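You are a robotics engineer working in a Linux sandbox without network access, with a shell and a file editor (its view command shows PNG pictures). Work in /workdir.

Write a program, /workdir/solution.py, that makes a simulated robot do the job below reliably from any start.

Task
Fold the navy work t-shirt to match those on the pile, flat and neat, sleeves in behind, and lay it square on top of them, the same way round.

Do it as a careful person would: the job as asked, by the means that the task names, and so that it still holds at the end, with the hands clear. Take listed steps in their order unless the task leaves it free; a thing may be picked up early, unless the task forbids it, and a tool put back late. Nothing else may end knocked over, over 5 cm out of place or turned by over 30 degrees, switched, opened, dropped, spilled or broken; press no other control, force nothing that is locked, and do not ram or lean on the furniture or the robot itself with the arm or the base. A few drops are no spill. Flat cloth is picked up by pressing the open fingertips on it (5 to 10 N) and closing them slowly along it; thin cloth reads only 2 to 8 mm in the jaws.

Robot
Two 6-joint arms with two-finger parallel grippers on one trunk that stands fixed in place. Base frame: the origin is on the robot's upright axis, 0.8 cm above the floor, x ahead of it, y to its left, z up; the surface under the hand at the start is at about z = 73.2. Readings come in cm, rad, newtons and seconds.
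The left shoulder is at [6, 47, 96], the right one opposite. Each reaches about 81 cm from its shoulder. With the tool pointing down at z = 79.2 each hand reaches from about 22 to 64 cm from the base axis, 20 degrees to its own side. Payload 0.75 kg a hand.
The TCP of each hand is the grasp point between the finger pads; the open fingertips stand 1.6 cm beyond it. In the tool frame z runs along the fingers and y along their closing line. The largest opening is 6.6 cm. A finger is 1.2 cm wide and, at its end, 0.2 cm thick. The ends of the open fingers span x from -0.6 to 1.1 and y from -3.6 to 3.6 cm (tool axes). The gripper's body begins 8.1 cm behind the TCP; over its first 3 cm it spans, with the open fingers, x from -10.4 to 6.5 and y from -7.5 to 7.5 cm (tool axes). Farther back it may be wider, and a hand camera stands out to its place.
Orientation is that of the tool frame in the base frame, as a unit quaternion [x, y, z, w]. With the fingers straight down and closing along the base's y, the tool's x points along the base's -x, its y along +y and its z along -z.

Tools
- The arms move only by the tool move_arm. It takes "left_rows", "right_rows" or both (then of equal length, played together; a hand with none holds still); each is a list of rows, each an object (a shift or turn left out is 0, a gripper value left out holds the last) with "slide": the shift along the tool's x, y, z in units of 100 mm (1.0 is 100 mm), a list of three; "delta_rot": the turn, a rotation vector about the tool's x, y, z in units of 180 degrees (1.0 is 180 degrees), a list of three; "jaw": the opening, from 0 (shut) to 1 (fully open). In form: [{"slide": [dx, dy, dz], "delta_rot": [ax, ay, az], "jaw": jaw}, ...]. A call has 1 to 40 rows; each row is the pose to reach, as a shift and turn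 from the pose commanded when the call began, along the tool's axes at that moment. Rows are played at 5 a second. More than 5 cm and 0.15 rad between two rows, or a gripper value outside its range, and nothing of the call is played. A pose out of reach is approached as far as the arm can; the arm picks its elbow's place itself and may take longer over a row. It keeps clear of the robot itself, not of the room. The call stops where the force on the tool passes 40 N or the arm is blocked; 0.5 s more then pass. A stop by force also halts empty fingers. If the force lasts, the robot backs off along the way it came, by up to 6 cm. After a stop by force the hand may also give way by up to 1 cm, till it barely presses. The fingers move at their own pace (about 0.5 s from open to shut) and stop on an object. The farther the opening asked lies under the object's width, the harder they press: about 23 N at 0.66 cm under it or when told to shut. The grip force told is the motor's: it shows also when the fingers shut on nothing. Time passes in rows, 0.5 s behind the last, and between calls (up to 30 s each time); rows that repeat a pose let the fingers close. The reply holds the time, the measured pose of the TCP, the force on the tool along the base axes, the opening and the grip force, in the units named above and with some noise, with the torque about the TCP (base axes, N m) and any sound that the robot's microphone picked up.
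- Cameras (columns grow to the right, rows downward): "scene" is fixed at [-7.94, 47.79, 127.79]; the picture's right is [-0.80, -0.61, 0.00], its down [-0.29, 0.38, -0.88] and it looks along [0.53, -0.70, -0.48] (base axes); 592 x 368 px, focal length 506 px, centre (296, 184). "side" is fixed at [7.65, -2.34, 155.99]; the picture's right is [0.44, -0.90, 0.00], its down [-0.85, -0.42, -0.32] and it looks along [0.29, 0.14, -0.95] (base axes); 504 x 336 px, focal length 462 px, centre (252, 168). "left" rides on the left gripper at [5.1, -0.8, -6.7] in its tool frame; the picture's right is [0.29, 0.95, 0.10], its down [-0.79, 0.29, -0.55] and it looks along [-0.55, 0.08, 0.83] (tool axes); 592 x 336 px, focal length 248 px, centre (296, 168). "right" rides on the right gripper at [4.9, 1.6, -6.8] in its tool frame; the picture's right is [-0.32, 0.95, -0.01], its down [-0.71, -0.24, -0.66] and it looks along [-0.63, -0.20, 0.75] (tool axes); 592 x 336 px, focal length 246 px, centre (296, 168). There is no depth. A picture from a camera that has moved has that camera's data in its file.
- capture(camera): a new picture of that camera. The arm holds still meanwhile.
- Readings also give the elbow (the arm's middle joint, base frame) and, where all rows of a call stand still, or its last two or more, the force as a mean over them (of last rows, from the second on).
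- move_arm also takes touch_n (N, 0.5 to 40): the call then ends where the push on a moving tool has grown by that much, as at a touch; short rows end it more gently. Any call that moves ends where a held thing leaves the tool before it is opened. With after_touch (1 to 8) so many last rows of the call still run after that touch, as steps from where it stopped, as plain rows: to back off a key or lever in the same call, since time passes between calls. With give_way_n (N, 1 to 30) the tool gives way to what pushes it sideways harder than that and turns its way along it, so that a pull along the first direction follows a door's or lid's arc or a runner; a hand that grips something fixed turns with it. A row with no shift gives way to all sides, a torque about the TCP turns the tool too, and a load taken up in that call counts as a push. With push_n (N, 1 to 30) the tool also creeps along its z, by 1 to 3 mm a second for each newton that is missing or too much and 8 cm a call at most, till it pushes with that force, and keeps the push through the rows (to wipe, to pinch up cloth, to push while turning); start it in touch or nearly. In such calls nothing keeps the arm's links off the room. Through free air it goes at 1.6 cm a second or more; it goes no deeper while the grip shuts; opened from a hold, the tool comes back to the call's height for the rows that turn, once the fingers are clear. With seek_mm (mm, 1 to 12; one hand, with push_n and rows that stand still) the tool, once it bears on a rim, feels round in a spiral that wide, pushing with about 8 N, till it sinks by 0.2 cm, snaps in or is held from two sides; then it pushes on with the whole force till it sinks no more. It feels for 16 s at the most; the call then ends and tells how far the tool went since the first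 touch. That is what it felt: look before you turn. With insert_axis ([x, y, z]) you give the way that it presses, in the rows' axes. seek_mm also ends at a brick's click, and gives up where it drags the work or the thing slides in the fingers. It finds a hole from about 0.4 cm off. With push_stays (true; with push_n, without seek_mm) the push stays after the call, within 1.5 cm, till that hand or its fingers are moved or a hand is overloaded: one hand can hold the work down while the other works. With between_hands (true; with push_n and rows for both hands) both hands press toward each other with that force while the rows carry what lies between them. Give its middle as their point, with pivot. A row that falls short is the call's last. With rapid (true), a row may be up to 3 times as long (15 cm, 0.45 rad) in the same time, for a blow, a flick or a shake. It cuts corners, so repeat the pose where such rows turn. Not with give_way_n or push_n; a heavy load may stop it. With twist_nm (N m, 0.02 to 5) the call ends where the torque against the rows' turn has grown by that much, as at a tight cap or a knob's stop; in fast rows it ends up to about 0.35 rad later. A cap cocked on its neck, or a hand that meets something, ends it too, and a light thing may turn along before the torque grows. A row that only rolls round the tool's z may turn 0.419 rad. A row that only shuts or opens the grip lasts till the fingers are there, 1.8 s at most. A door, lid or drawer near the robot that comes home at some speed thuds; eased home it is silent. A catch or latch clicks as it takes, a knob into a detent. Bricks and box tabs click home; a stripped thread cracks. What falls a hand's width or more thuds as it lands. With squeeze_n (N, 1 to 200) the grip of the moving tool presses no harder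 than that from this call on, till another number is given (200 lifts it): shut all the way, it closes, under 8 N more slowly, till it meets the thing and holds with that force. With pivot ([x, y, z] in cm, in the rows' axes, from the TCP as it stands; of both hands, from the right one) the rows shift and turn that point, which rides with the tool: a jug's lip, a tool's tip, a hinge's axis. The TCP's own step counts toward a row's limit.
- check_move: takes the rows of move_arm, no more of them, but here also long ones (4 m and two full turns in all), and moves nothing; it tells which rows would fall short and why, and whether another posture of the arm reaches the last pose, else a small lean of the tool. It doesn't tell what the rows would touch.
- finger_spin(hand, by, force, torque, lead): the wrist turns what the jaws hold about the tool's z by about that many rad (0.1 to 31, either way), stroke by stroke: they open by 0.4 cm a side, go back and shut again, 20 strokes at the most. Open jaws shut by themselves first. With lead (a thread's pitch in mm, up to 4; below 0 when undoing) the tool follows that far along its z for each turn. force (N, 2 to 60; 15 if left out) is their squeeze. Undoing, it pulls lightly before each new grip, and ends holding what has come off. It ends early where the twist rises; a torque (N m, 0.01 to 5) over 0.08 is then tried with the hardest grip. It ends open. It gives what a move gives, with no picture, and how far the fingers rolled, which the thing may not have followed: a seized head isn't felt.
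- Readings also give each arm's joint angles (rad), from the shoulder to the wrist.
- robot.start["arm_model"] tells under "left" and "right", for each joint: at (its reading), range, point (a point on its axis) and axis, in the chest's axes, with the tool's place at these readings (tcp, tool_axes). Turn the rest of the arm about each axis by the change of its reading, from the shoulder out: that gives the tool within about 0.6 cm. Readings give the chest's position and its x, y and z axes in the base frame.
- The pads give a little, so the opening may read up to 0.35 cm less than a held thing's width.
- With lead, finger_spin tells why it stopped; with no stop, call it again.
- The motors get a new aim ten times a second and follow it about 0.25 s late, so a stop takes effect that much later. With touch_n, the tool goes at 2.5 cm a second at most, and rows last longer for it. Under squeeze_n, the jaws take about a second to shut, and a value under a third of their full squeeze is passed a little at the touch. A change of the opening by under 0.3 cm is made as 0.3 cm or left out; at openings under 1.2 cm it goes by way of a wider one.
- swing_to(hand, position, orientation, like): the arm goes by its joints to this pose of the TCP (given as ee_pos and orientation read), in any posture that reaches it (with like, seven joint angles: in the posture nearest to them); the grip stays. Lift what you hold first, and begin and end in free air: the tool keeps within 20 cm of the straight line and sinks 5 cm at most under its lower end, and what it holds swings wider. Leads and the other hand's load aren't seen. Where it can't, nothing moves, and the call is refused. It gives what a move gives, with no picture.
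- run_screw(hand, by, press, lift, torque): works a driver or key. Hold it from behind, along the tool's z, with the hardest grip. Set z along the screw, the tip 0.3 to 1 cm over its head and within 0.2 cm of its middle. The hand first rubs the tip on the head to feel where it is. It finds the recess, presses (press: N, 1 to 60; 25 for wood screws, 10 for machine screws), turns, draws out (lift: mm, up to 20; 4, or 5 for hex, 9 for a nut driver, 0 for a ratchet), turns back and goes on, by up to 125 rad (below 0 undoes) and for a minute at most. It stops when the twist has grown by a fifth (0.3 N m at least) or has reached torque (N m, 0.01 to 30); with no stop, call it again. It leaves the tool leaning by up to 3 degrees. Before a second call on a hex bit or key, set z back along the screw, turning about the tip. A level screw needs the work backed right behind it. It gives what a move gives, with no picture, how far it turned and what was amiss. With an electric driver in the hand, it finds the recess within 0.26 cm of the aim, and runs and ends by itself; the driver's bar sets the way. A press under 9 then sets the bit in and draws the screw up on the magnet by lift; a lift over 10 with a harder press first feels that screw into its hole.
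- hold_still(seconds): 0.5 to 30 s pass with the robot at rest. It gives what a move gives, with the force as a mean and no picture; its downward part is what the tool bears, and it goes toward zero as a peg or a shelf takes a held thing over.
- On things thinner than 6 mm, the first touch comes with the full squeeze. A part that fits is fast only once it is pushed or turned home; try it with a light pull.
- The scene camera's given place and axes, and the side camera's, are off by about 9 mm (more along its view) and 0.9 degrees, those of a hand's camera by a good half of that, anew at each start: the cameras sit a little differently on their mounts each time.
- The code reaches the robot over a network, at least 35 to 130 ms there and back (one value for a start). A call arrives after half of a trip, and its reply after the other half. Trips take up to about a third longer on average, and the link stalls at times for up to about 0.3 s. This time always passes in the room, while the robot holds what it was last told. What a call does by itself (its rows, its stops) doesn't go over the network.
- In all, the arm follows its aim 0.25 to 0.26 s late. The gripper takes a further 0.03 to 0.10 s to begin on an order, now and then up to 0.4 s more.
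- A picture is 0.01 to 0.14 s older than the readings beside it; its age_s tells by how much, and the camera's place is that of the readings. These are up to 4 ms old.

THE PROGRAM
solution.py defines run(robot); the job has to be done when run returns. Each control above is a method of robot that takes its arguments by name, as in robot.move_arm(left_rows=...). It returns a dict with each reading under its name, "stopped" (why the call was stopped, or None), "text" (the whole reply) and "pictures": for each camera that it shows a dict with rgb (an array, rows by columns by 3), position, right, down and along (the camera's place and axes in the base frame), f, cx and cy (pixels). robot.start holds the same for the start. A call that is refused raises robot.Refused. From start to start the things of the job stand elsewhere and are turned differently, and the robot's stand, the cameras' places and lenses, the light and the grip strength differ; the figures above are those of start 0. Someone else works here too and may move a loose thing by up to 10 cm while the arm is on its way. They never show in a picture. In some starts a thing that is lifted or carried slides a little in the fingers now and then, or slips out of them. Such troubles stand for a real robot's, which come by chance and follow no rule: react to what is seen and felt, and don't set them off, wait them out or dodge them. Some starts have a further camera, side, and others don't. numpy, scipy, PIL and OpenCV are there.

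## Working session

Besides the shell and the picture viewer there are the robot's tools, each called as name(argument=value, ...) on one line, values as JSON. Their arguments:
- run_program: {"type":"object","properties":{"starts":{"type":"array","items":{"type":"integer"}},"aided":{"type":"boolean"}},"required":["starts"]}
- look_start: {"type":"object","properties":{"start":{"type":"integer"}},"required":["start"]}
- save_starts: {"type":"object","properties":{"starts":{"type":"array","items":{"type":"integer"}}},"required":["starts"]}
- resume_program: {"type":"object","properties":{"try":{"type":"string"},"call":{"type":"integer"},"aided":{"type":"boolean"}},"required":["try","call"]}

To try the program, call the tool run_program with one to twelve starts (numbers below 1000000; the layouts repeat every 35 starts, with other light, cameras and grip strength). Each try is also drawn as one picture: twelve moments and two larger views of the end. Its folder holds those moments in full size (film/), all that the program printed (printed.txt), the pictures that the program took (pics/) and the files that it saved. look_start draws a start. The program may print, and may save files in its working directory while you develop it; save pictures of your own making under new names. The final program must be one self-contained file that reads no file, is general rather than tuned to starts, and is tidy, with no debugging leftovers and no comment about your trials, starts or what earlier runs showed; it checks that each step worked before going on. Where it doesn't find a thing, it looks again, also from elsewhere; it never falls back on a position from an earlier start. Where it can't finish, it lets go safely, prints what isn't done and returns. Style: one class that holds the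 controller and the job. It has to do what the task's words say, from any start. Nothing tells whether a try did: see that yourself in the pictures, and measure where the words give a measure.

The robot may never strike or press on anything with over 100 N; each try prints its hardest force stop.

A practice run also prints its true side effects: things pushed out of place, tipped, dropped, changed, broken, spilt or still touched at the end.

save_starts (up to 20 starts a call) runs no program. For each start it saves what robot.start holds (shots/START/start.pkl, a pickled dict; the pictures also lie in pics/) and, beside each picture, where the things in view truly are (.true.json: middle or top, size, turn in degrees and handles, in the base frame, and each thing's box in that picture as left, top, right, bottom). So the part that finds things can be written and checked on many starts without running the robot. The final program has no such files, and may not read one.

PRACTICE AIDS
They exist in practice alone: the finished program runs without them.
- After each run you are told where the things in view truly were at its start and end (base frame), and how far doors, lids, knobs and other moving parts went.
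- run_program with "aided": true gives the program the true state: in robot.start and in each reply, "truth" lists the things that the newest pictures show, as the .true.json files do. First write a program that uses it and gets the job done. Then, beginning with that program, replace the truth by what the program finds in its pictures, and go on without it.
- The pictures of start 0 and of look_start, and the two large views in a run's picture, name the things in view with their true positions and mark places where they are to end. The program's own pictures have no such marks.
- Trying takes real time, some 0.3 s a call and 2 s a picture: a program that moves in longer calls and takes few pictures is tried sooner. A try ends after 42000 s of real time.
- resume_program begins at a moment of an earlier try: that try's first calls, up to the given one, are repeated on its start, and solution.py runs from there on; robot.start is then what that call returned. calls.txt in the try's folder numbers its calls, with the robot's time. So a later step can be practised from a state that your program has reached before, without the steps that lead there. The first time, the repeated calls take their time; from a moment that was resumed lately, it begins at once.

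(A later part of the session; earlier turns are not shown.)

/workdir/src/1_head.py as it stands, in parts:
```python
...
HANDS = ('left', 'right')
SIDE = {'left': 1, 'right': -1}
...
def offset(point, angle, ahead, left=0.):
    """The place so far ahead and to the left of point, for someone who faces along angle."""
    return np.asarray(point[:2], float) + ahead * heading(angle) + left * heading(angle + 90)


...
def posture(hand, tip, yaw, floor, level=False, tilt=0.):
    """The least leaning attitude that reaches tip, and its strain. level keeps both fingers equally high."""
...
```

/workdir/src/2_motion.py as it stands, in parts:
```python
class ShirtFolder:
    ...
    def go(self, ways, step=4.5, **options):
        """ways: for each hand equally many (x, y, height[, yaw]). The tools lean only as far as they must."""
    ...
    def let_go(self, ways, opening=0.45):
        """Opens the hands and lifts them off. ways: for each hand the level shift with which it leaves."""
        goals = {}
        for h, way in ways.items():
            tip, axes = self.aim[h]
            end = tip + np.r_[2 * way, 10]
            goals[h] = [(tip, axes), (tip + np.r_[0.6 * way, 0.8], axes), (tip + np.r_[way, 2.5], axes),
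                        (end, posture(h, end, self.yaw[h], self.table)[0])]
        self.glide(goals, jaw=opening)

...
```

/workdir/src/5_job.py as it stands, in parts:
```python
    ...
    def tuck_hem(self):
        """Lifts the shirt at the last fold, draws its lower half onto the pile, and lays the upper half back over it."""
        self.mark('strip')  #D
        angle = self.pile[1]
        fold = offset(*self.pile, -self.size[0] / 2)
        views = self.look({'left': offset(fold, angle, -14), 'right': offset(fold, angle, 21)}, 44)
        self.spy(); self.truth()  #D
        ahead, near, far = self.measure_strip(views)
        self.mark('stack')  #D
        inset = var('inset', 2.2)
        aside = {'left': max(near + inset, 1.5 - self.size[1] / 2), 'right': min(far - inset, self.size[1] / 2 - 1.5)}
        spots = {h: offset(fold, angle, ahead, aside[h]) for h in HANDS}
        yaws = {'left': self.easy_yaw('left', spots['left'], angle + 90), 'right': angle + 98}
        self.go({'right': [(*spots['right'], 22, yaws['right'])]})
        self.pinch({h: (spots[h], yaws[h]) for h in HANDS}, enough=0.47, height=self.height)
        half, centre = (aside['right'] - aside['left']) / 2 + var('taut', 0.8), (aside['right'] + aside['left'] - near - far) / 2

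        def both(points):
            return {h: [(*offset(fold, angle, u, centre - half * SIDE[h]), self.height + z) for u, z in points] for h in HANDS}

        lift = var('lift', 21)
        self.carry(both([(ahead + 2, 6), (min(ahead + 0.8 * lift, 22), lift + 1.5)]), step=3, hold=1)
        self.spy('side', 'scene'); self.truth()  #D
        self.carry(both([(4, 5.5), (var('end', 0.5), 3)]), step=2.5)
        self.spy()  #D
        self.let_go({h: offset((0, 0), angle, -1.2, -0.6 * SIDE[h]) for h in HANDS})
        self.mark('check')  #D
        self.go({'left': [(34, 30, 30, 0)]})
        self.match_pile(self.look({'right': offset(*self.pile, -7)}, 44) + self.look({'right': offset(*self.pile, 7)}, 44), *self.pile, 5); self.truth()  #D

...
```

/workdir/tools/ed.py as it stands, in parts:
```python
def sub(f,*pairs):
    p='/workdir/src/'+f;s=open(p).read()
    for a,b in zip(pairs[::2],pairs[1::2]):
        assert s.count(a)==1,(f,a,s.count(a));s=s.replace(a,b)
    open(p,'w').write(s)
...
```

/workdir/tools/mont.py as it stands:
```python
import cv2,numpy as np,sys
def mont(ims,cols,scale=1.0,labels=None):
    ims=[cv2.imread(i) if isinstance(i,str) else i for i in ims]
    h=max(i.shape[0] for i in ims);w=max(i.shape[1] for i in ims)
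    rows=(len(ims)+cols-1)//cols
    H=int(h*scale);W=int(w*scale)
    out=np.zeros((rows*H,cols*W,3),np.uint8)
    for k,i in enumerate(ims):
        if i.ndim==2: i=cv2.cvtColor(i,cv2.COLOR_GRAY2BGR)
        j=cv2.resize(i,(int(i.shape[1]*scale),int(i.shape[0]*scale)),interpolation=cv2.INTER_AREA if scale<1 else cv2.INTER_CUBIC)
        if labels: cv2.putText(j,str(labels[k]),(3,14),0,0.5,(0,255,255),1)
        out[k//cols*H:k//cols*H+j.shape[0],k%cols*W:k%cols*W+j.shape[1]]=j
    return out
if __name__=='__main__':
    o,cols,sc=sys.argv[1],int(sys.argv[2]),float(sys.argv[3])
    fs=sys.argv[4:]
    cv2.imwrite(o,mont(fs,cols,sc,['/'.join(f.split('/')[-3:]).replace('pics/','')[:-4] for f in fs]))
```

```bash
cd /workdir && cat src/9_debug.py tools/build.sh tools/ed.py tools/mock.py; ls tools runs | head -80
```

```text
import os, pickle, time, traceback, json
np.set_printoptions(precision=2, suppress=True, linewidth=160)
LIVE = '/runs/' in os.getcwd() or 'mock' in os.getcwd()
LOG = open('log.txt', 'w') if LIVE else None
def log(*a): print(*a, file=LOG, flush=True)
START = int(os.getcwd().split('start')[-1].split('_')[0]) if 'start' in os.getcwd() else -1
_V = json.load(open('/workdir/src/var.json')) if os.path.exists('/workdir/src/var.json') else {}
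VAR = {**_V.get('all', {}), **_V.get(str(START), {})}
def var(name, default): return VAR.get(name, default)


class Tap:
    def __init__(s, robot): s.r = robot; s.start = robot.start; s.Refused = robot.Refused; s.n = 0; s.things = {}; s.see(robot.start)
    def see(s, r):
        for t in sorted(r.get('truth') or [], key=lambda t: t.get('centre', [0, 0, 0])[2]): s.things[t['name'][:4]] = t
    def __getattr__(s, k):
        def f(**kw):
            r = getattr(s.r, k)(**kw); s.n += 1; s.see(r); return r
        return f


class Debug(ShirtFolder):
    def __init__(s, robot):
        s.t0 = time.time(); s.views = []; s.nshow = 0; s.stage = ''; s.im = None; s.out = ''
        super().__init__(Tap(robot))
    def mark(s, name):
        s.stage = name; log(f'=== {name} t={s.state["time_s"]:.1f} real={time.time()-s.t0:.0f} #{s.robot.n}')
        if var('stop', '') == name: raise KeyboardInterrupt
    def rep(s, what, hands):
        o = f"[{time.time()-s.t0:5.0f} t={s.state['time_s']:.1f} #{s.robot.n}] {s.state['stopped'] or ''}"
        for h in hands:
            o += f" | {h[0]} {(s.tip(h)-s.table*UP).round(1)} e={(-s.lag(h)).round(1)} ln={np.degrees(np.arccos(min(1,-s.aim[h][1][2,2]))):.0f} F={np.round(s.state[h+'_force']).astype(int)} w={s.state[h+'_gripper_width']}"
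        log(' '.join(o.split()))
    def trial(s, near, far):
        s.mark('trial')
        combos = list(itertools.product((0.3, 1.1, 2.2, 4.), (0.5, 1.), (4, 14), (0, 1)))
        order = np.concatenate([np.random.RandomState(k).permutation(32) for k in range(4)])
        axis = bearing(far - near)
        plan = [{'left': (far, -1, 0), 'right': (near, 1, 0)}, {'left': (far, -1, 25)}, {'left': (near, 1, 25)}, {'left': (far, -1, 9), 'right': (near, 1, -8)}, {'left': (near, 1, 14)}, {'left': (far, -1, 17)}]
        for k, where in enumerate(plan):
            inset, opening, force, slow = combos[order[(var('trial', 0) - 1) * len(plan) + k]]
            spots = {h: (offset(p, axis, sg * inset, dy), axis) for h, (p, sg, dy) in where.items()}
            try:
                if 'right' not in spots: s.go({'right': [(33, -15, 16)]})
                s.press(spots, jaw=opening, force=force)
                pre = {h: (s.state[h + '_force'][2], s.tip(h)[2] - s.table, np.degrees(s.amend(h, s.reading(h), 1)[1][2, 1])) for h in spots}
                t0 = s.state['time_s']
                js = np.linspace(opening, 0, 2 + int(10 * opening * slow))[1:]
                s.state.update(s.robot.move_arm(**{h + '_rows': [{'slide': [0.002 * slow * (i % 2) * (i < len(js) - 1), 0, 0], 'jaw': float(j)} for i, j in enumerate(js)] for h in spots}, squeeze_n=200))
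                s.rep('', list(spots))
                w0 = {h: s.state[h + '_gripper_width'] for h in spots}; t1 = s.state['time_s']
                low = {h: s.aim[h] for h in spots}
                s.glide({h: [(low[h][0] + 6 * UP, low[h][1])] for h in spots})
                for h in spots:
                    s.shoot(h); log('TRIAL', START, k, h, where[h][1], inset, opening, force, slow, 'F %.0f z %.1f roll %.1f' % pre[h], 'dt %.1f' % (t1 - t0), 'w', w0[h], s.state[h + '_gripper_width'], s.robot.n)
                s.glide({h: [(low[h][0] + 1.0 * UP, low[h][1])] for h in spots})
                s.glide({h: [(low[h][0] + 1.0 * UP, low[h][1])] * 2 + [(low[h][0] + 8 * UP, low[h][1])] for h in spots}, jaw=0.5)
            except Setback as e: log('trial', e)
        s.spy(); raise KeyboardInterrupt
    def keep(s, view, cam):
        view.update(cam=cam, n=s.robot.n, stage=s.stage, things=dict(s.robot.things))
        os.makedirs('v', exist_ok=True)
        pickle.dump(dict(view={k: v for k, v in view.items() if k != 'rgb'}, me={k: v for k, v in vars(s).items() if k not in ('robot', 'state', 'views', 'im')}), open(f'v/{s.robot.n:03d}_{cam}.pkl', 'wb'))
    def spy(s, *cams):
        for c in cams or ('side',):
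            if c in s.robot.start['pictures']: s.shoot(c)
    def truth(s, shirt=1):
        t = s.robot.things.get('navy', {}) if shirt else {}; p = s.robot.things.get('fold', {})
        log('truth', *[f'{k}={t[k]}'.replace(', ', ',') for k in t if k not in ('name', 'box')], 'pile', p.get('centre'), p.get('yaw', -90) + 90)
    def show(s, views, height, cloth, light):
        S = W = 0
        for v in views[-4:]:
            im = s.flatten(v, np.float32(v['rgb']), height); n, l = s.colours(v, height)
            if l.sum() < 50: continue
            w = (n | l) / (1 + (((np.indices(n.shape)[::-1].transpose(1, 2, 0) * CELL + ORIGIN - v['position'][:2]) ** 2).sum(2) / 200)) ** 6 + 1e-9 * (im.sum(2) > 0)
            S = S + im / np.median(im[l][::9], 0) * w[..., None]; W = W + w
        im = np.uint8(255 * np.clip(1.5 * S / (W + 1e-20)[..., None], 0, 1))[..., ::-1].copy()
        im[cloth & ~ndimage.binary_erosion(cloth)] = (0, 200, 0)
        s.im = im; s.nshow += 1; s.dots([])
    def dots(s, pts, colour=(0, 0, 255), closed=False):
        P = [tuple(np.rint((np.asarray(p)[:2] - ORIGIN) / CELL).astype(int).tolist()) for p in pts]
        if closed: cv2.polylines(s.im, [np.array(P)], True, colour, 1)
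        else:
            for p in P: cv2.circle(s.im, p, 2, colour, -1)
        cv2.imwrite(f'{s.out}c{s.nshow:02d}_{s.stage}.png', s.im.transpose(1, 0, 2)[::-1, ::-1])


def run(robot):
    job = Debug(robot); log('VAR', VAR)
    try: job.run()
    except KeyboardInterrupt: pass
    except Exception: log(traceback.format_exc()); raise
#!/bin/bash
# build.sh [final]
cd /workdir
if [ "$1" = final ]; then cat src/[1-8]_*.py | grep -v '#D$' > solution.py; else cat src/[1-9]_*.py > solution.py; fi
cat src/[1-9]_*.py > /workdir/tools/dbg.py
python3 -m py_compile solution.py
def sub(f,*pairs):
    p='/workdir/src/'+f;s=open(p).read()
    for a,b in zip(pairs[::2],pairs[1::2]):
        assert s.count(a)==1,(f,a,s.count(a));s=s.replace(a,b)
    open(p,'w').write(s)
def put(f,start,end,text):
    p='/workdir/src/'+f;s=open(p).read();a=s.index(start);b=s.index(end,a+1) if end else len(s)
    open(p,'w').write(s[:a]+text+s[b:])
# kinematic dry run with faked perception: python3 tools/mock.py START
import sys,os,pickle,numpy as np,glob,json
from scipy.spatial.transform import Rotation as Rot
S=int(sys.argv[1]);os.makedirs(f'/tmp/mock_start{S}',exist_ok=True);os.chdir(f'/tmp/mock_start{S}')
ns={};exec(open('/workdir/dev/base.py').read(),ns);sys.path.insert(0,'/workdir/tools')
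import dbg;from dbg import *
D=pickle.load(open(f'/tmp/new{S}.pkl','rb'))
class Refused(Exception):pass
class Robot:
    Refused=Refused
    def __init__(s):
        s.start=D['start'];s.p={h:np.array(s.start[h+'_ee_pos']) for h in HANDS};s.R={h:Rot.from_quat(s.start[h+'_orientation']).as_matrix() for h in s.p};s.w={h:6.6 for h in s.p};s.t=0;s.floor=0;s.q={}
    def reply(s):
        r=dict(stopped=None,text='',time_s=s.t,pictures={})
        for h in s.p:
            r[h+'_ee_pos']=s.p[h].tolist();r[h+'_orientation']=Rot.from_matrix(s.R[h]).as_quat().tolist()
            r[h+'_force']=[0,0,max(0,20*(D['zt']+s.floor+0.6-s.p[h][2]-1.6*s.R[h][2,2]))];r[h+'_gripper_width']=s.w[h];r[h+'_grip_force']=0
        return r
    def swing_to(s,hand,position,orientation,**k):
        s.p[hand]=np.array(position);s.R[hand]=Rot.from_quat(orientation).as_matrix();s.t+=1.5;s.q.pop(hand,0)
        if not ns['ok'](hand,s.p[hand],s.R[hand]):print('swing unreachable',hand,position)
        return s.reply()
    def capture(s,camera): return dict(pictures={camera:s.start['pictures'][camera]})
    def hold_still(s,seconds): s.t+=seconds;return s.reply()
    def move_arm(s,left_rows=None,right_rows=None,**k):
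        assert not(left_rows and right_rows) or len(left_rows)==len(right_rows)
        B={h:(s.p[h],s.R[h]) for h in HANDS};n=len(left_rows or right_rows);assert 1<=n<=40;gap=99
        for i in range(n):
            for h,rows in(('left',left_rows),('right',right_rows)):
                if not rows:continue
                r=rows[i];p0,R0=B[h];p=p0+R0@np.array(r.get('slide',[0,0,0]))*10;R=R0@Rot.from_rotvec(np.array(r.get('delta_rot',[0,0,0]))*np.pi).as_matrix()
                m=3 if k.get('rapid') else 1
                assert np.linalg.norm(p-s.p[h])<=5*m,('step',h,p,s.p[h])
                assert Rot.from_matrix(R@s.R[h].T).magnitude()<=0.15*m,'turn'
                q,d=ns['ik'](h,p,R)
                if q is None or abs(q).max()>3.0 or q[1]>1.21 or q[-2]>2.18:print(J.stage,'limit',h,p.round(1),q,d)
                elif h in s.q and abs(q-s.q[h]).max()>0.5:print(J.stage,'jump',h,p.round(1),s.q[h],q)
                if q is not None:s.q[h]=q
                s.p[h],s.R[h]=p,R
                if 'jaw' in r:s.w[h]=max(0.25,6.6*r['jaw'])
            a,b=[s.p[h]+(np.vstack([HULL,[[8,0,-8],[0,0,0]]])+[0,0,TIP])@s.R[h].T for h in HANDS];g=np.linalg.norm(a[:,None]-b,axis=2)
            if g.min()<gap: gap=g.min();where=(i,n,np.unravel_index(g.argmin(),g.shape)[0].item(),np.unravel_index(g.argmin(),g.shape)[1].item(),*[(s.p[h].round(),s.R[h][:,2].round(1)) for h in HANDS])
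        if gap<4:print(J.stage,'hands close',round(gap,1),str(where).replace('array',''))
        s.t+=0.5+0.2*n
        return s.reply()
R=Robot()
class Fake(Debug):
    def keep(s,*a):pass
    def show(s,*a):pass
    def dots(s,*a,**k):pass
    def calibrate(s,v):s.table=D['zt'];return True
    def V(s):
        s.errors=D['errors'];return [p for p in D['V'] if p['cam'] in HANDS]
    def chart(s,v,h=.4):
        o=Debug.chart(s,s.V(),h);s.errors=0*s.errors;return o
    def press(s,spots,height=0.,*a,**k):
        R.floor=height if height>2 else 0;return Debug.press(s,spots,height,*a,**k)
    def match_pile(s,v,m,a,h=0):return np.array(m),a,1
    def fold_line(s,v,n,c):return offset(n,8,-3,7),offset(n,8,4,14),offset(c,8,-2,-9)
    def measure_strip(s,v):return 4.5,-13.3,12.7
exec(open('/workdir/tools/mock_extra.py').read()) if os.path.exists('/workdir/tools/mock_extra.py') else 0
J=Fake(R);J.run();print('done t=',round(R.t,1));os.system("grep -E '!!|===|TROU|^stroke' log.txt | head -40")
runs:
003_start24
004_start3
005_start3
006_start9
007_start10
007_start28
007_start8
007_start9
008_start3
008_start30
008_start5
008_start9
009_start9
010_start5
011_start5
012_start5
013_start10
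013_start30
013_start5
013_start9
014_start10
014_start30
014_start5
014_start9
015_start10
016_start0
016_start1
016_start10
016_start11
016_start2
016_start3
016_start4
016_start5
016_start6
016_start7
016_start8
016_start9
017_start12
017_start13
017_start14
017_start15
017_start16
017_start17
017_start18
017_start19
017_start20
017_start21
017_start22
017_start23
018_start24
018_start25
018_start26
018_start27
018_start28
018_start29
018_start30
018_start31
018_start32
018_start33
018_start34
019_start0
019_start1
019_start10
019_start2
019_start26
019_start28
019_start3
019_start30
019_start5
019_start7
019_start8
019_start9
020_start1
020_start10
020_start2
020_start21
020_start23
020_start26
020_start28
```

```bash
cd /workdir && python3 - <<'E'
import sys; sys.path.insert(0,'tools')
from ed import *
sub('2_motion.py',"""            end = tip + np.r_[2 * way, 10]
            goals[h] = [(tip, axes), (tip + np.r_[0.6 * way, 0.8], axes), (tip + np.r_[way, 2.5], axes),
                        (end, posture(h, end, self.yaw[h], self.table)[0])]
""","""            goals[h] = [(tip, axes), (tip + np.r_[0.5 * way, 0.6], axes)]
            goals[h] += [(p, posture(h, p, self.yaw[h], self.table)[0]) for p in tip + [(*way, 2.5), (*way, 8)]]
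""")
sub('5_job.py',"self.let_go({h: offset((0, 0), angle, -1.2, -0.6 * SIDE[h]) for h in HANDS})","self.let_go({h: offset((0, 0), angle, -0.8, -0.4) for h in HANDS})")
E
tools/build.sh; python3 tools/mock.py 5
```

```text
=== survey t=0.0 real=0 #0
=== spread t=30.1 real=0 #37
=== sides t=52.0 real=1 #46
=== fetch t=56.3 real=1 #50
stroke (array([ 55.39, -36.07]), np.float64(-7.431434631347656)) (array([ 53.95, -28.79]), np.float64(-36.33043251037598)) cost 78 [ 43.58 -38.6   -7.43  42.38 -25.3  -36.33]
stroke (array([ 53.95, -28.79]), np.float64(-36.33043251037598)) (array([ 44.5, -21.5]), -90.0) cost 45 [ 55.14 -42.48 -36.33  34.17 -30.57 -90.  ]
=== sides t=81.1 real=1 #66
=== strip t=103.3 real=2 #78
=== stack t=107.4 real=2 #82
  !! strain right [ 56.3  -10.43  84.2 ] 0.00015490993462918823
=== check t=133.0 real=2 #103
=== return t=139.1 real=2 #108
stroke (array([ 44.5, -21.5]), -90.0) (array([ 49.95, -34.79]), np.float64(-23.945147705078124)) cost 84 [ 35.13  -3.93 -90.    30.09 -36.22 -23.95]
stroke (array([ 49.95, -34.79]), np.float64(-23.945147705078124)) (array([ 55.39, -36.07]), np.float64(-7.431434631347656)) cost 30 [ 30.09 -36.22 -23.95  36.76 -43.1   -7.43]
stack hands close 4.0 (4, 5, 2, 17, (([32., -4., 91.]), ([ 0., -0., -1.])), (([55., -4., 91.]), ([ 0.3,  0.3, -0.9])))
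check hands close 1.7 (0, 10, 2, 17, (([32., -0., 92.]), ([ 0., -0., -1.])), (([55., -4., 91.]), ([ 0.3,  0.3, -0.9])))
done t= 160.2
```

```bash
cd /workdir && python3 - <<'E'
import sys; sys.path.insert(0,'tools')
from ed import *
sub('5_job.py',"self.go({'left': [(34, 30, 30, 0)]})","self.go({'left': [(28, 0, 20, 0), (30, 30, 30, 0)]})")
E
tools/build.sh; python3 tools/mock.py 5 | tail -3
```

```text
stroke (array([ 49.95, -34.79]), np.float64(-23.945147705078124)) (array([ 55.39, -36.07]), np.float64(-7.431434631347656)) cost 30 [ 30.09 -36.22 -23.95  36.76 -43.1   -7.43]
stack hands close 4.0 (4, 5, 2, 17, (([32., -4., 91.]), ([ 0., -0., -1.])), (([55., -4., 91.]), ([ 0.3,  0.3, -0.9])))
done t= 160.2
```

run_program(starts=[5,3,26,9,30,28,21,2,1,7,10,23], aided=true)

```text
start 5: the program ran to its end; ended at 128 s after 96 calls; force stops 0; side effects: work pile was pushed out of place; work tee is still touched; picture: runs/024_start5/film.png
truly, at the start (base frame, cm): navy work t-shirt middle [47.8, 12.5, 75.1], its own corners (two of the hem, then the upper outer ends) [[32.1, 0.7, 73.6], [36.1, 30.1, 73.8], [59.4, 33.8, 73.8], [46.3, -6.5, 75.8]], the middle of its top edge [61.5, 13.4, 74.2], 31% lying open
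truly, at the end (base frame, cm): navy work t-shirt middle [50.9, 8.8, 75.0], its own corners (two of the hem, then the upper outer ends) [[73.2, -8.9, 75.2], [61.9, 30.3, 74.6], [40.5, 27.7, 73.5], [52.8, -6.9, 77.4]], the middle of its top edge [34.3, 1.1, 73.6], 39% lying open; folded work t-shirt middle [43.4, -22.5, 74.3], turned -177.0 degrees; folded work t-shirt middle [44.0, -21.9, 76.3], turned -175.0 degrees
Not done: the pile does not slide to its place

start 3: the program ran to its end; ended at 99 s after 75 calls; force stops 0; side effects: work pile was pushed out of place; work tee is still touched; picture: runs/024_start3/film.png
truly, at the start (base frame, cm): navy work t-shirt middle [35.2, 6.4, 75.3], its own corners (two of the hem, then the upper outer ends) [[22.8, -8.9, 73.7], [19.6, 20.6, 74.0], [41.2, 29.9, 74.0], [38.4, -12.5, 76.0]], the middle of its top edge [48.3, 10.5, 74.4], 32% lying open; folded work t-shirt middle [49.1, -37.3, 76.5], turned -84.0 degrees; folded work t-shirt middle [49.8, -37.9, 74.5], turned -86.0 degrees
truly, at the end (base frame, cm): navy work t-shirt middle [49.7, 16.4, 75.1], its own corners (two of the hem, then the upper outer ends) [[78.6, 5.5, 75.0], [53.2, 40.1, 75.4], [32.6, 28.6, 73.7], [50.3, 7.3, 75.6]], the middle of its top edge [38.5, 8.2, 73.7], 35% lying open; folded work t-shirt middle [43.1, -22.2, 74.5], turned -121.0 degrees; folded work t-shirt middle [43.6, -22.1, 76.5], turned -118.0 degrees
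Not done: the pile is not in sight

start 26: the program ran to its end; ended at 127 s after 95 calls; force stops 0; side effects: work pile was pushed out of place; work tee is still touched; picture: runs/024_start26/film.png
truly, at the start (base frame, cm): navy work t-shirt middle [38.3, 3.0, 75.1], its own corners (two of the hem, then the upper outer ends) [[27.3, -13.3, 73.5], [21.4, 15.8, 73.8], [42.1, 27.0, 73.8], [43.2, -15.4, 75.8]], the middle of its top edge [50.9, 8.4, 74.2], 32% lying open; folded work t-shirt middle [41.8, -41.3, 76.3], turned -89.0 degrees; folded work t-shirt middle [42.4, -42.1, 74.2], turned -92.0 degrees
truly, at the end (base frame, cm): navy work t-shirt middle [52.5, 7.7, 74.8], its own corners (two of the hem, then the upper outer ends) [[75.1, -8.4, 74.9], [61.0, 31.3, 75.1], [35.0, 27.8, 73.5], [60.8, -10.6, 73.4]], the middle of its top edge [37.5, 2.6, 73.8], 37% lying open; folded work t-shirt middle [44.0, -21.3, 74.2], turned -179.0 degrees; folded work t-shirt middle [44.4, -20.8, 76.3], turned -176.0 degrees
Not done: the pile does not slide to its place

start 9: the program ran to its end; ended at 229 s after 129 calls; force stops 0; side effects: none; picture: runs/024_start9/film.png
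truly, at the start (base frame, cm): navy work t-shirt middle [41.7, 12.8, 74.9], its own corners (two of the hem, then the upper outer ends) [[34.5, -5.5, 73.4], [22.4, 21.6, 73.6], [40.2, 37.0, 73.7], [50.4, -4.1, 75.6]], the middle of its top edge [52.8, 20.8, 74.0], 32% lying open; folded work t-shirt middle [52.0, -32.7, 76.1], turned -82.0 degrees; folded work t-shirt middle [52.5, -33.0, 74.1], turned -84.0 degrees
truly, at the end (base frame, cm): navy work t-shirt middle [46.1, -35.1, 78.3], its own corners (two of the hem, then the upper outer ends) [[32.2, -28.0, 73.4], [36.7, -42.5, 74.3], [56.3, -30.6, 77.7], [52.8, -39.8, 77.2]], the middle of its top edge [65.3, -33.8, 77.3], 27% lying open; folded work t-shirt middle [54.8, -33.2, 76.1], turned -81.0 degrees; folded work t-shirt middle [55.2, -33.5, 74.1], turned -84.0 degrees

start 30: the program ran to its end; ended at 103 s after 76 calls; force stops 0; side effects: work pile was pushed out of place; work tee is still touched; picture: runs/024_start30/film.png
truly, at the start (base frame, cm): navy work t-shirt middle [46.3, 2.4, 75.4], its own corners (two of the hem, then the upper outer ends) [[33.7, -12.7, 73.8], [30.8, 16.9, 74.1], [52.6, 25.9, 74.1], [49.2, -16.4, 76.1]], the middle of its top edge [59.4, 6.5, 74.5], 32% lying open; folded work t-shirt middle [46.8, -39.6, 76.6], turned -102.0 degrees; folded work t-shirt middle [47.0, -40.8, 74.6], turned -105.0 degrees
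truly, at the end (base frame, cm): navy work t-shirt middle [51.7, 11.9, 75.2], its own corners (two of the hem, then the upper outer ends) [[78.6, -0.2, 75.2], [59.5, 34.3, 74.8], [32.8, 27.9, 76.3], [50.1, 3.7, 75.1]], the middle of its top edge [38.3, 4.8, 74.3], 33% lying open; folded work t-shirt middle [39.9, -24.2, 76.6], turned -109.0 degrees; folded work t-shirt middle [40.0, -24.4, 74.6], turned -111.0 degrees
Not done: the pile is not in sight

start 28: the program ran to its end; ended at 96 s after 74 calls; force stops 0; side effects: work pile was pushed out of place; work tee is still touched; picture: runs/024_start28/film.png
truly, at the start (base frame, cm): navy work t-shirt middle [46.7, -12.2, 75.8], its own corners (two of the hem, then the upper outer ends) [[33.5, -26.8, 74.2], [31.8, 2.8, 74.5], [53.9, 11.0, 74.5], [48.9, -31.2, 76.5]], the middle of its top edge [59.9, -8.7, 74.9], 31% lying open; folded work t-shirt middle [52.9, -52.0, 77.0], turned -70.0 degrees; folded work t-shirt middle [53.2, -53.1, 74.9], turned -73.0 degrees
truly, at the end (base frame, cm): navy work t-shirt middle [55.7, 7.6, 75.4], its own corners (two of the hem, then the upper outer ends) [[82.1, -3.9, 75.6], [66.4, 29.1, 75.5], [41.9, 30.2, 75.0], [60.5, -9.9, 75.6]], the middle of its top edge [40.7, 2.4, 74.2], 37% lying open; folded work t-shirt middle [43.5, -24.4, 77.0], turned -104.0 degrees; folded work t-shirt middle [43.6, -24.9, 74.9], turned -107.0 degrees
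Not done: the pile is not in sight

start 21: the program ran to its end; ended at 268 s after 158 calls; force stops 0; side effects: work pile was pushed out of place; picture: runs/024_start21/film.png
truly, at the start (base frame, cm): navy work t-shirt middle [36.2, -8.9, 74.9], its own corners (two of the hem, then the upper outer ends) [[23.5, -23.9, 73.4], [20.9, 5.7, 73.6], [42.7, 14.5, 73.6], [39.0, -27.8, 75.6]], the middle of its top edge [49.3, -5.0, 74.0], 32% lying open; folded work t-shirt middle [50.0, -52.6, 76.1], turned -96.0 degrees
truly, at the end (base frame, cm): navy work t-shirt middle [45.3, -46.8, 77.2], its own corners (two of the hem, then the upper outer ends) [[43.8, -33.6, 73.4], [39.7, -48.4, 73.3], [55.8, -41.9, 77.6], [54.5, -54.3, 77.2]], the middle of its top edge [65.0, -49.7, 77.3], 28% lying open; folded work t-shirt middle [56.5, -49.1, 76.1], turned -6.0 degrees; folded work t-shirt middle [57.2, -48.8, 74.1], turned -8.0 degrees; punch comb middle [49.0, 58.1, 76.7], turned -91.0 degrees

start 2: the program ran to its end; ended at 160 s after 106 calls; force stops 0; side effects: work pile was pushed out of place; work tee is still touched; picture: runs/024_start2/film.png
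truly, at the start (base frame, cm): navy work t-shirt middle [32.5, 6.1, 76.3], its own corners (two of the hem, then the upper outer ends) [[17.5, -6.7, 74.8], [19.6, 22.9, 75.0], [42.6, 28.2, 75.0], [32.2, -13.0, 77.0]], the middle of its top edge [46.0, 7.9, 75.4], 32% lying open; folded work t-shirt middle [44.6, -46.4, 77.5], turned -89.0 degrees; folded work t-shirt middle [45.2, -47.4, 75.5], turned -91.0 degrees
truly, at the end (base frame, cm): navy work t-shirt middle [43.5, -5.6, 77.5], its own corners (two of the hem, then the upper outer ends) [[53.3, 31.6, 75.3], [37.4, 23.8, 74.8], [52.5, -26.9, 78.6], [41.9, -17.9, 78.6]], the middle of its top edge [50.1, -31.5, 78.8], 48% lying open; folded work t-shirt middle [49.9, -22.1, 77.5], turned -77.0 degrees; folded work t-shirt middle [49.7, -21.8, 75.5], turned -83.0 degrees
Not done: a pinch has caught no cloth

start 1: the program ran to its end; ended at 130 s after 97 calls; force stops 0; side effects: work pile was pushed out of place; work tee is still touched; picture: runs/024_start1/film.png
truly, at the start (base frame, cm): navy work t-shirt middle [46.6, 5.2, 75.3], its own corners (two of the hem, then the upper outer ends) [[31.0, -6.8, 73.7], [34.7, 22.6, 74.0], [57.9, 26.7, 74.0], [45.4, -13.8, 76.0]], the middle of its top edge [60.3, 6.3, 74.4], 32% lying open
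truly, at the end (base frame, cm): navy work t-shirt middle [53.0, 9.3, 75.0], its own corners (two of the hem, then the upper outer ends) [[76.8, -9.1, 74.9], [64.0, 30.9, 74.4], [44.7, 30.2, 74.1], [56.8, -1.0, 74.0]], the middle of its top edge [36.8, 1.4, 73.7], 35% lying open; folded work t-shirt middle [44.7, -21.0, 74.4], turned -178.0 degrees; folded work t-shirt middle [44.5, -20.5, 76.5], turned -175.0 degrees
Not done: the pile does not slide to its place

start 7: the program ran to its end; ended at 108 s after 84 calls; force stops 0; side effects: work pile was pushed out of place; work tee is still touched; picture: runs/024_start7/film.png
truly, at the start (base frame, cm): navy work t-shirt middle [35.0, -2.1, 75.8], its own corners (two of the hem, then the upper outer ends) [[19.8, -14.7, 74.2], [22.4, 14.9, 74.5], [45.5, 19.7, 74.5], [34.4, -21.2, 76.5]], the middle of its top edge [48.6, -0.6, 74.9], 32% lying open; folded work t-shirt middle [44.1, -50.1, 77.0], turned -86.0 degrees; folded work t-shirt middle [44.5, -50.1, 75.0], turned -89.0 degrees
truly, at the end (base frame, cm): navy work t-shirt middle [51.5, 10.6, 75.6], its own corners (two of the hem, then the upper outer ends) [[75.9, -3.0, 74.5], [60.4, 30.9, 75.5], [34.8, 30.1, 75.4], [55.8, 2.1, 74.4]], the middle of its top edge [35.1, 3.0, 75.1], 33% lying open; folded work t-shirt middle [40.9, -25.5, 77.0], turned -82.0 degrees; folded work t-shirt middle [41.3, -26.0, 75.0], turned -84.0 degrees
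Not done: the pile is not in sight

start 10: the program ran to its end; ended at 96 s after 75 calls; force stops 0; side effects: work pile was pushed out of place; work tee is still touched; picture: runs/024_start10/film.png
truly, at the start (base frame, cm): navy work t-shirt middle [48.0, 0.9, 74.8], its own corners (two of the hem, then the upper outer ends) [[30.6, -8.3, 73.3], [39.1, 20.2, 73.5], [62.7, 20.2, 73.6], [43.6, -17.6, 75.5]], the middle of its top edge [61.6, -0.3, 73.9], 31% lying open; folded work t-shirt middle [53.2, -44.4, 76.0], turned -94.0 degrees; folded work t-shirt middle [53.7, -45.6, 74.0], turned -96.0 degrees
truly, at the end (base frame, cm): navy work t-shirt middle [50.6, 10.7, 74.7], its own corners (two of the hem, then the upper outer ends) [[73.0, -8.9, 74.4], [58.6, 34.0, 74.7], [35.9, 28.6, 73.2], [53.7, 1.0, 73.2]], the middle of its top edge [35.7, 6.0, 73.3], 35% lying open; folded work t-shirt middle [39.1, -25.7, 76.0], turned -103.0 degrees; folded work t-shirt middle [39.3, -26.3, 74.0], turned -105.0 degrees
Not done: the pile is not in sight

start 23: the program ran to its end; ended at 71 s after 57 calls; force stops 0; side effects: none; picture: runs/024_start23/film.png
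truly, at the start (base frame, cm): navy work t-shirt middle [44.5, -7.0, 76.3], its own corners (two of the hem, then the upper outer ends) [[29.7, -19.9, 74.8], [31.4, 9.7, 75.0], [54.3, 15.2, 75.0], [44.5, -26.0, 77.0]], the middle of its top edge [58.1, -5.0, 75.4], 32% lying open; folded work t-shirt middle [46.6, -46.5, 77.5], turned -108.0 degrees; folded work t-shirt middle [46.7, -47.2, 75.5], turned -111.0 degrees
truly, at the end (base frame, cm): navy work t-shirt middle [50.0, 8.9, 76.0], its own corners (two of the hem, then the upper outer ends) [[69.6, -16.6, 76.9], [43.2, 3.0, 74.8], [48.3, 26.3, 76.9], [52.1, -5.7, 74.7]], the middle of its top edge [51.8, 28.6, 74.7], 31% lying open; punch comb middle [63.8, 57.5, 78.1], turned -96.0 degrees
Not done: collar and hem are not both in sight
```

```bash
cd /workdir && for s in 5 3 30 10 9 2; do echo "--- $s"; grep -E "PINCH|^strip|^stroke|TROUBLE|^pile|^truth pile" runs/024_start$s/log.txt | sed 's/array//g; s/np.float64//g' | cut -c1-200; done; cat tools/cm.py | head -30; ls runs/024_start5
```

```text
--- 5
pile (([ 55.58, -35.75]), (-8.130149841308594)) [35.86 27.86] 17.822331638808144
PINCH spread 0 {'left': 0.23, 'right': 0.19}
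stroke (([ 55.58, -35.75]), (-8.130149841308594)) (([ 54.04, -28.63]), (-36.784597396850586)) cost 78 [ 43.56 -38.25  -8.13  42.3  -25.05 -36.78]
pile [ 54.54 -27.03] -25.6 fit 0.43
truth pile [55.5, -27.0, 76.3] -24.0
stroke (([ 54.54, -27.03]), (-25.584597396850583)) (([ 51.52, -20.26]), (-57.79229869842529)) cost 70 [ 42.03 -32.5  -25.58  38.02 -18.23 -57.79]
pile [ 51.52 -20.26] -51.4 fit 0.39
truth pile [52.6, -20.1, 76.3] -50.0
stroke (([ 51.52, -20.26]), (-51.39229869842529)) (([ 50.01, -22.88]), (-64.90499415397645)) cost 58 [ 62.81 -28.39 -51.39  59.09 -33.42 -64.9 ]
pile [ 48.91 -23.53] -63.9 fit 0.49
truth pile [49.7, -23.3, 76.3] -62.0
stroke (([ 48.91, -23.53]), (-63.904994153976446)) (([ 46.7 , -24.52]), (-73.03824620008469)) cost 52 [ 54.2  -33.74 -63.9   50.31 -35.43 -73.04]
pile [ 45.9  -24.67] -70.1 fit 0.56
truth pile [46.8, -24.9, 76.3] -70.0
stroke (([ 45.9 , -24.67]), (-70.13824620008468)) (([ 47.2 , -23.08]), (-77.08986003005504)) cost 49 [ 39.13 -16.43 -70.14  41.47 -14.09 -77.09]
pile [ 48.   -22.93] -74.6 fit 0.51
truth pile [48.9, -22.8, 76.3] -73.0
stroke (([ 48.  , -22.93]), (-74.58986003005504)) (([ 44.5, -21.5]), -90.0) cost 27 [ 47.7  -35.63 -74.59  40.84 -33.66 -90.  ]
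pile [ 43.55 -21.5 ] -83.6 fit 0.36
truth pile [44.0, -21.9, 76.3] -85.0
TROUBLE the pile does not slide to its place
--- 3
pile (([ 48.12, -38.09]), (6.952960014343262)) [36.38 27.98] 18.198024688866607
PINCH spread 0 {'left': 0.2, 'right': 0.2}
stroke (([ 48.12, -38.09]), (6.952960014343262)) (([ 44.5, -21.5]), -90.0) cost 85 [ 35.98 -48.97   6.95  35.17  -8.13 -90.  ]
pile [55.35 -6.35] -116.9 fit 0.33
truth pile [52.4, -7.2, 76.5] -30.0
stroke (([55.35, -6.35]), (-116.9)) (([ 47.92, -19.93]), (-99.415)) cost 62 [  52.97   -3.81 -116.9    44.89  -18.21  -99.42]
pile [ 48.07 -23.12] -75.7 fit -0.13
truth pile [43.6, -22.1, 76.5] -28.0
pile [ 44.87 -21.07] -44.5 fit 0.01
truth pile [43.6, -22.1, 76.5] -28.0
TROUBLE the pile is not in sight
--- 30
pile (([ 45.36, -39.58]), (-12.528793334960938)) [36.23 27.54] 17.926811522776628
PINCH spread 0 {'left': 0.21, 'right': 0.17}
stroke (([ 45.36, -39.58]), (-12.528793334960938)) (([ 44.5, -21.5]), -90.0) cost 56 [ 33.42 -44.33 -12.53  37.28 -10.87 -90.  ]
pile [ 54.25 -11.3 ] -120.3 fit 0.28
truth pile [51.8, -12.2, 76.6] -35.0
stroke (([ 54.25, -11.3 ]), (-120.3)) (([ 44.5, -21.5]), -90.0) cost 38 [  52.83   -4.59 -120.3    39.89  -16.42  -90.  ]
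pile [ 42.25 -22.  ] -104.4 fit -0.00
truth pile [39.9, -24.2, 76.6] -19.0
pile [ 42.25 -22.  ] -104.4 fit 0.16
truth pile [39.9, -24.2, 76.6] -19.0
TROUBLE the pile is not in sight
--- 10
pile (([ 52.63, -44.6 ]), (-3.179840087890625)) [36.02 27.67] 17.86371718884709
PINCH spread 0 {'left': 0.17, 'right': 0.23}
stroke (([ 52.63, -44.6 ]), (-3.179840087890625)) (([ 44.5, -21.5]), -90.0) cost 62 [ 45.42 -51.93  -3.18  36.77 -14.71 -90.  ]
pile [ 51.05 -11.25] -121.2 fit 0.34
truth pile [47.4, -12.5, 76.0] -32.0
stroke (([ 51.05, -11.25]), (-121.2)) (([ 44.5, -21.5]), -90.0) cost 37 [  47.34   -4.2  -121.2    37.67  -17.39  -90.  ]
pile [ 44.35 -24.55] -61.8 fit -0.15
truth pile [39.1, -25.7, 76.0] -13.0
pile [ 41.6  -23.95] -93.0 fit -0.02
truth pile [39.1, -25.7, 76.0] -13.0
TROUBLE the pile is not in sight
--- 9
pile (([ 51.82, -33.15]), (8.130047798156738)) [35.02 27.55] 17.12899353016617
PINCH spread 0 {'left': 0.22, 'right': 0.16}
stroke (([ 51.82, -33.15]), (8.130047798156738)) (([ 56.16, -23.33]), (-40.93497610092163)) cost 85 [ 38.32 -34.13   8.13  46.58 -13.76 -40.93]
pile [ 58.41 -19.98] -22.0 fit 0.47
truth pile [59.2, -19.6, 76.1] -20.0
stroke (([ 58.41, -19.98]), (-22.03497610092163)) (([ 55.46, -24.74]), (-35.6279808807373)) cost 73 [ 65.17 -22.94 -22.03  61.33 -29.2  -35.63]
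pile [ 54.66 -25.19] -30.7 fit 0.49
truth pile [55.1, -25.2, 76.1] -29.0
stroke (([ 54.66, -25.19]), (-30.7279808807373)) (([ 44.5, -21.5]), -90.0) cost 53 [ 62.26 -40.13 -30.73  35.54 -35.67 -90.  ]
pile [ 41.15 -20.7 ] -75.6 fit 0.48
truth pile [40.7, -21.4, 76.1] -76.0
stroke (([ 41.15, -20.7 ]), (-75.6)) (([ 44.5, -21.5]), -90.0) cost 27 [ 40.49  -7.85 -75.6   47.05  -8.89 -90.  ]
pile [ 45.6  -21.65] -84.3 fit 0.45
truth pile [45.5, -22.0, 76.1] -82.0
PINCH sides 0 {'left': 0.5, 'right': 0.38}
strip [20.66 -1.26] ahead 3.0 near -14.7 far 12.4 hem -29.8 collar 38.0 hem sides -15.7 11.5
PINCH stack 0 {'left': 0.56, 'right': 0.43}
PINCH stack 1 {'right': 0.68}
stroke (([ 45.6 , -21.65]), (-84.3)) (([ 50.71, -37.4 ]), (-10.35596176147461)) cost 160 [ 37.96  -4.82 -84.3   32.42 -40.09 -10.36]
pile [ 49.26 -33.9 ] -6.0 fit 0.24
truth pile [52.3, -32.8, 76.1] -4.0
stroke (([ 49.26, -33.9 ]), (-5.95596176147461)) (([ 50.54, -29.53]), (3.1999444522857665)) cost 50 [ 50.47 -47.88  84.04  53.96 -43.13  93.2 ]
pile [ 50.39 -30.33] 6.1 fit 0.39
truth pile [53.0, -29.1, 76.1] 5.0
stroke (([ 50.39, -30.33]), (6.099944452285767)) (([ 51.82, -33.15]), (8.130047798156738)) cost 23 [ 41.95 -17.38 -83.9   42.93 -20.51 -81.87]
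pile [ 51.82 -34.6 ] 2.0 fit 0.33
truth pile [54.8, -33.2, 76.1] 9.0
--- 2
pile (([ 44.7, -46.6]), (0.0)) [35.  27.6] 17.081708978611253
PINCH spread 0 {'left': 0.22, 'right': 0.2}
stroke (([ 44.7, -46.6]), (0.0)) (([ 44.5, -21.5]), -90.0) cost 63 [ 35.69 -51.56   0.    39.54 -12.49 -90.  ]
pile [45.8  -8.05] -101.5 fit 0.25
truth pile [49.5, -9.2, 77.5] -8.0
stroke (([45.8 , -8.05]), (-101.5)) (([ 44.5, -21.5]), -90.0) cost 34 [  43.26   -7.55 -101.5    41.91  -21.52  -90.  ]
pile [ 43.85 -20.25] -90.3 fit 0.19
truth pile [47.8, -22.3, 77.5] 2.0
pile [ 44.  -20.6] -90.9 fit 0.25
truth pile [47.8, -22.3, 77.5] 2.0
PINCH sides 0 {'left': 0.74, 'right': 0.28}
strip [17.7  -2.85] ahead 0.1 near -15.0 far 12.0 hem -33.6 collar 36.9 hem sides -17.3 11.7
PINCH stack 0 {'left': 0.2, 'right': 0.31}
PINCH stack 1 {'left': 0.0, 'right': 0.34}
PINCH stack 2 {'left': 0.0, 'right': 0.29}
TROUBLE a pinch has caught no cloth
# cm.py out run pattern x0 x1 y0 y1 scale cols starts...  : montage of crops of the chart pictures
import sys,glob,cv2,numpy as np
sys.path.insert(0,'/workdir/tools')
from mont import mont
out,run,pat=sys.argv[1:4];x0,x1,y0,y1,sc=map(float,sys.argv[4:9]);cols=int(sys.argv[9])
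ims=[];lab=[]
for s in sys.argv[10:]:
  for p in pat.split(','):
    p,_,k=p.partition(':')
    f=sorted(glob.glob(f'/workdir/runs/{run}_start{s}/c*_{p}.png'))
    if not f: continue
    im=cv2.imread(f[int(k or 0)])
    r0=int(440-(x1-6)/.2);r1=int(440-(x0-6)/.2);c0=int(750-(y1+80)/.2);c1=int(750-(y0+80)/.2)
    ims.append(im[max(r0,0):r1,max(c0,0):c1]);lab.append(s+' '+p)
cv2.imwrite(out,mont(ims,cols,sc,lab))
c01_survey.png
c02_survey.png
c03_survey.png
c04_spread.png
c05_sides.png
c06_fetch.png
c07_fetch.png
c08_fetch.png
c09_fetch.png
c10_fetch.png
c11_fetch.png
calls.txt
film
film.png
log.txt
pics
printed.txt
solution.py
v
```

```bash
cd /workdir && grep -E "PINCH|^strip|TROUBLE" runs/024_start21/log.txt; cat tools/raw.py; ls runs/024_start9/v | tr '\n' ' '; python3 tools/cm.py view/a.png 024 strip:0,check:0 20 75 -50 40 1.6 2 9 21
```

```text
PINCH spread 0 {'left': 0.24, 'right': 0.18}
PINCH sides 0 {'left': 0.36, 'right': 0.33}
strip [20.94 -1.37] ahead 2.4 near -13.9 far 10.9 hem -28.3 collar 37.9 hem sides -14.4 13.1
PINCH stack 0 {'left': 0.0, 'right': 0.24}
PINCH stack 1 {'left': 0.63, 'right': 0.63}
# raw.py cols scale RUN:STAGE:CAM[:index] ...   raw pictures -> view/a.png
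import sys,cv2,numpy as np
sys.path.insert(0,'/workdir/tools')
from crop import load
from mont import mont
ims=[];lab=[]
for s in sys.argv[3:]:
    r,st,c,*i=s.split(':');V=load(r.replace('_','_start'),st,[c])
    for k in ([int(j) for j in i[0].split(',')] if i else range(len(V))):
        if k>=len(V): continue
        im=np.float32(V[k]['rgb'][...,::-1]);im=np.uint8(255*np.clip(im/np.percentile(im,97),0,1)**0.6)
        ims.append(im);lab.append(f'{r} {st} {k}')
cv2.imwrite('/workdir/view/a.png',mont(ims,int(sys.argv[1]),float(sys.argv[2]),lab))
002_left.pkl 004_right.pkl 005_scene.pkl 006_side.pkl 008_left.pkl 010_left.pkl 012_left.pkl 014_left.pkl 016_left.pkl 018_left.pkl 020_right.pkl 022_right.pkl 024_right.pkl 026_right.pkl 028_right.pkl 030_right.pkl 044_left.pkl 045_right.pkl 053_left.pkl 054_right.pkl 055_side.pkl 064_right.pkl 070_right.pkl 076_right.pkl 082_right.pkl 085_left.pkl 086_right.pkl 087_side.pkl 092_side.pkl 096_left.pkl 097_right.pkl 098_side.pkl 108_side.pkl 109_scene.pkl 111_side.pkl 115_right.pkl 117_right.pkl 121_right.pkl 124_right.pkl 127_right.pkl 128_side.pkl 129_scene.pkl 
```

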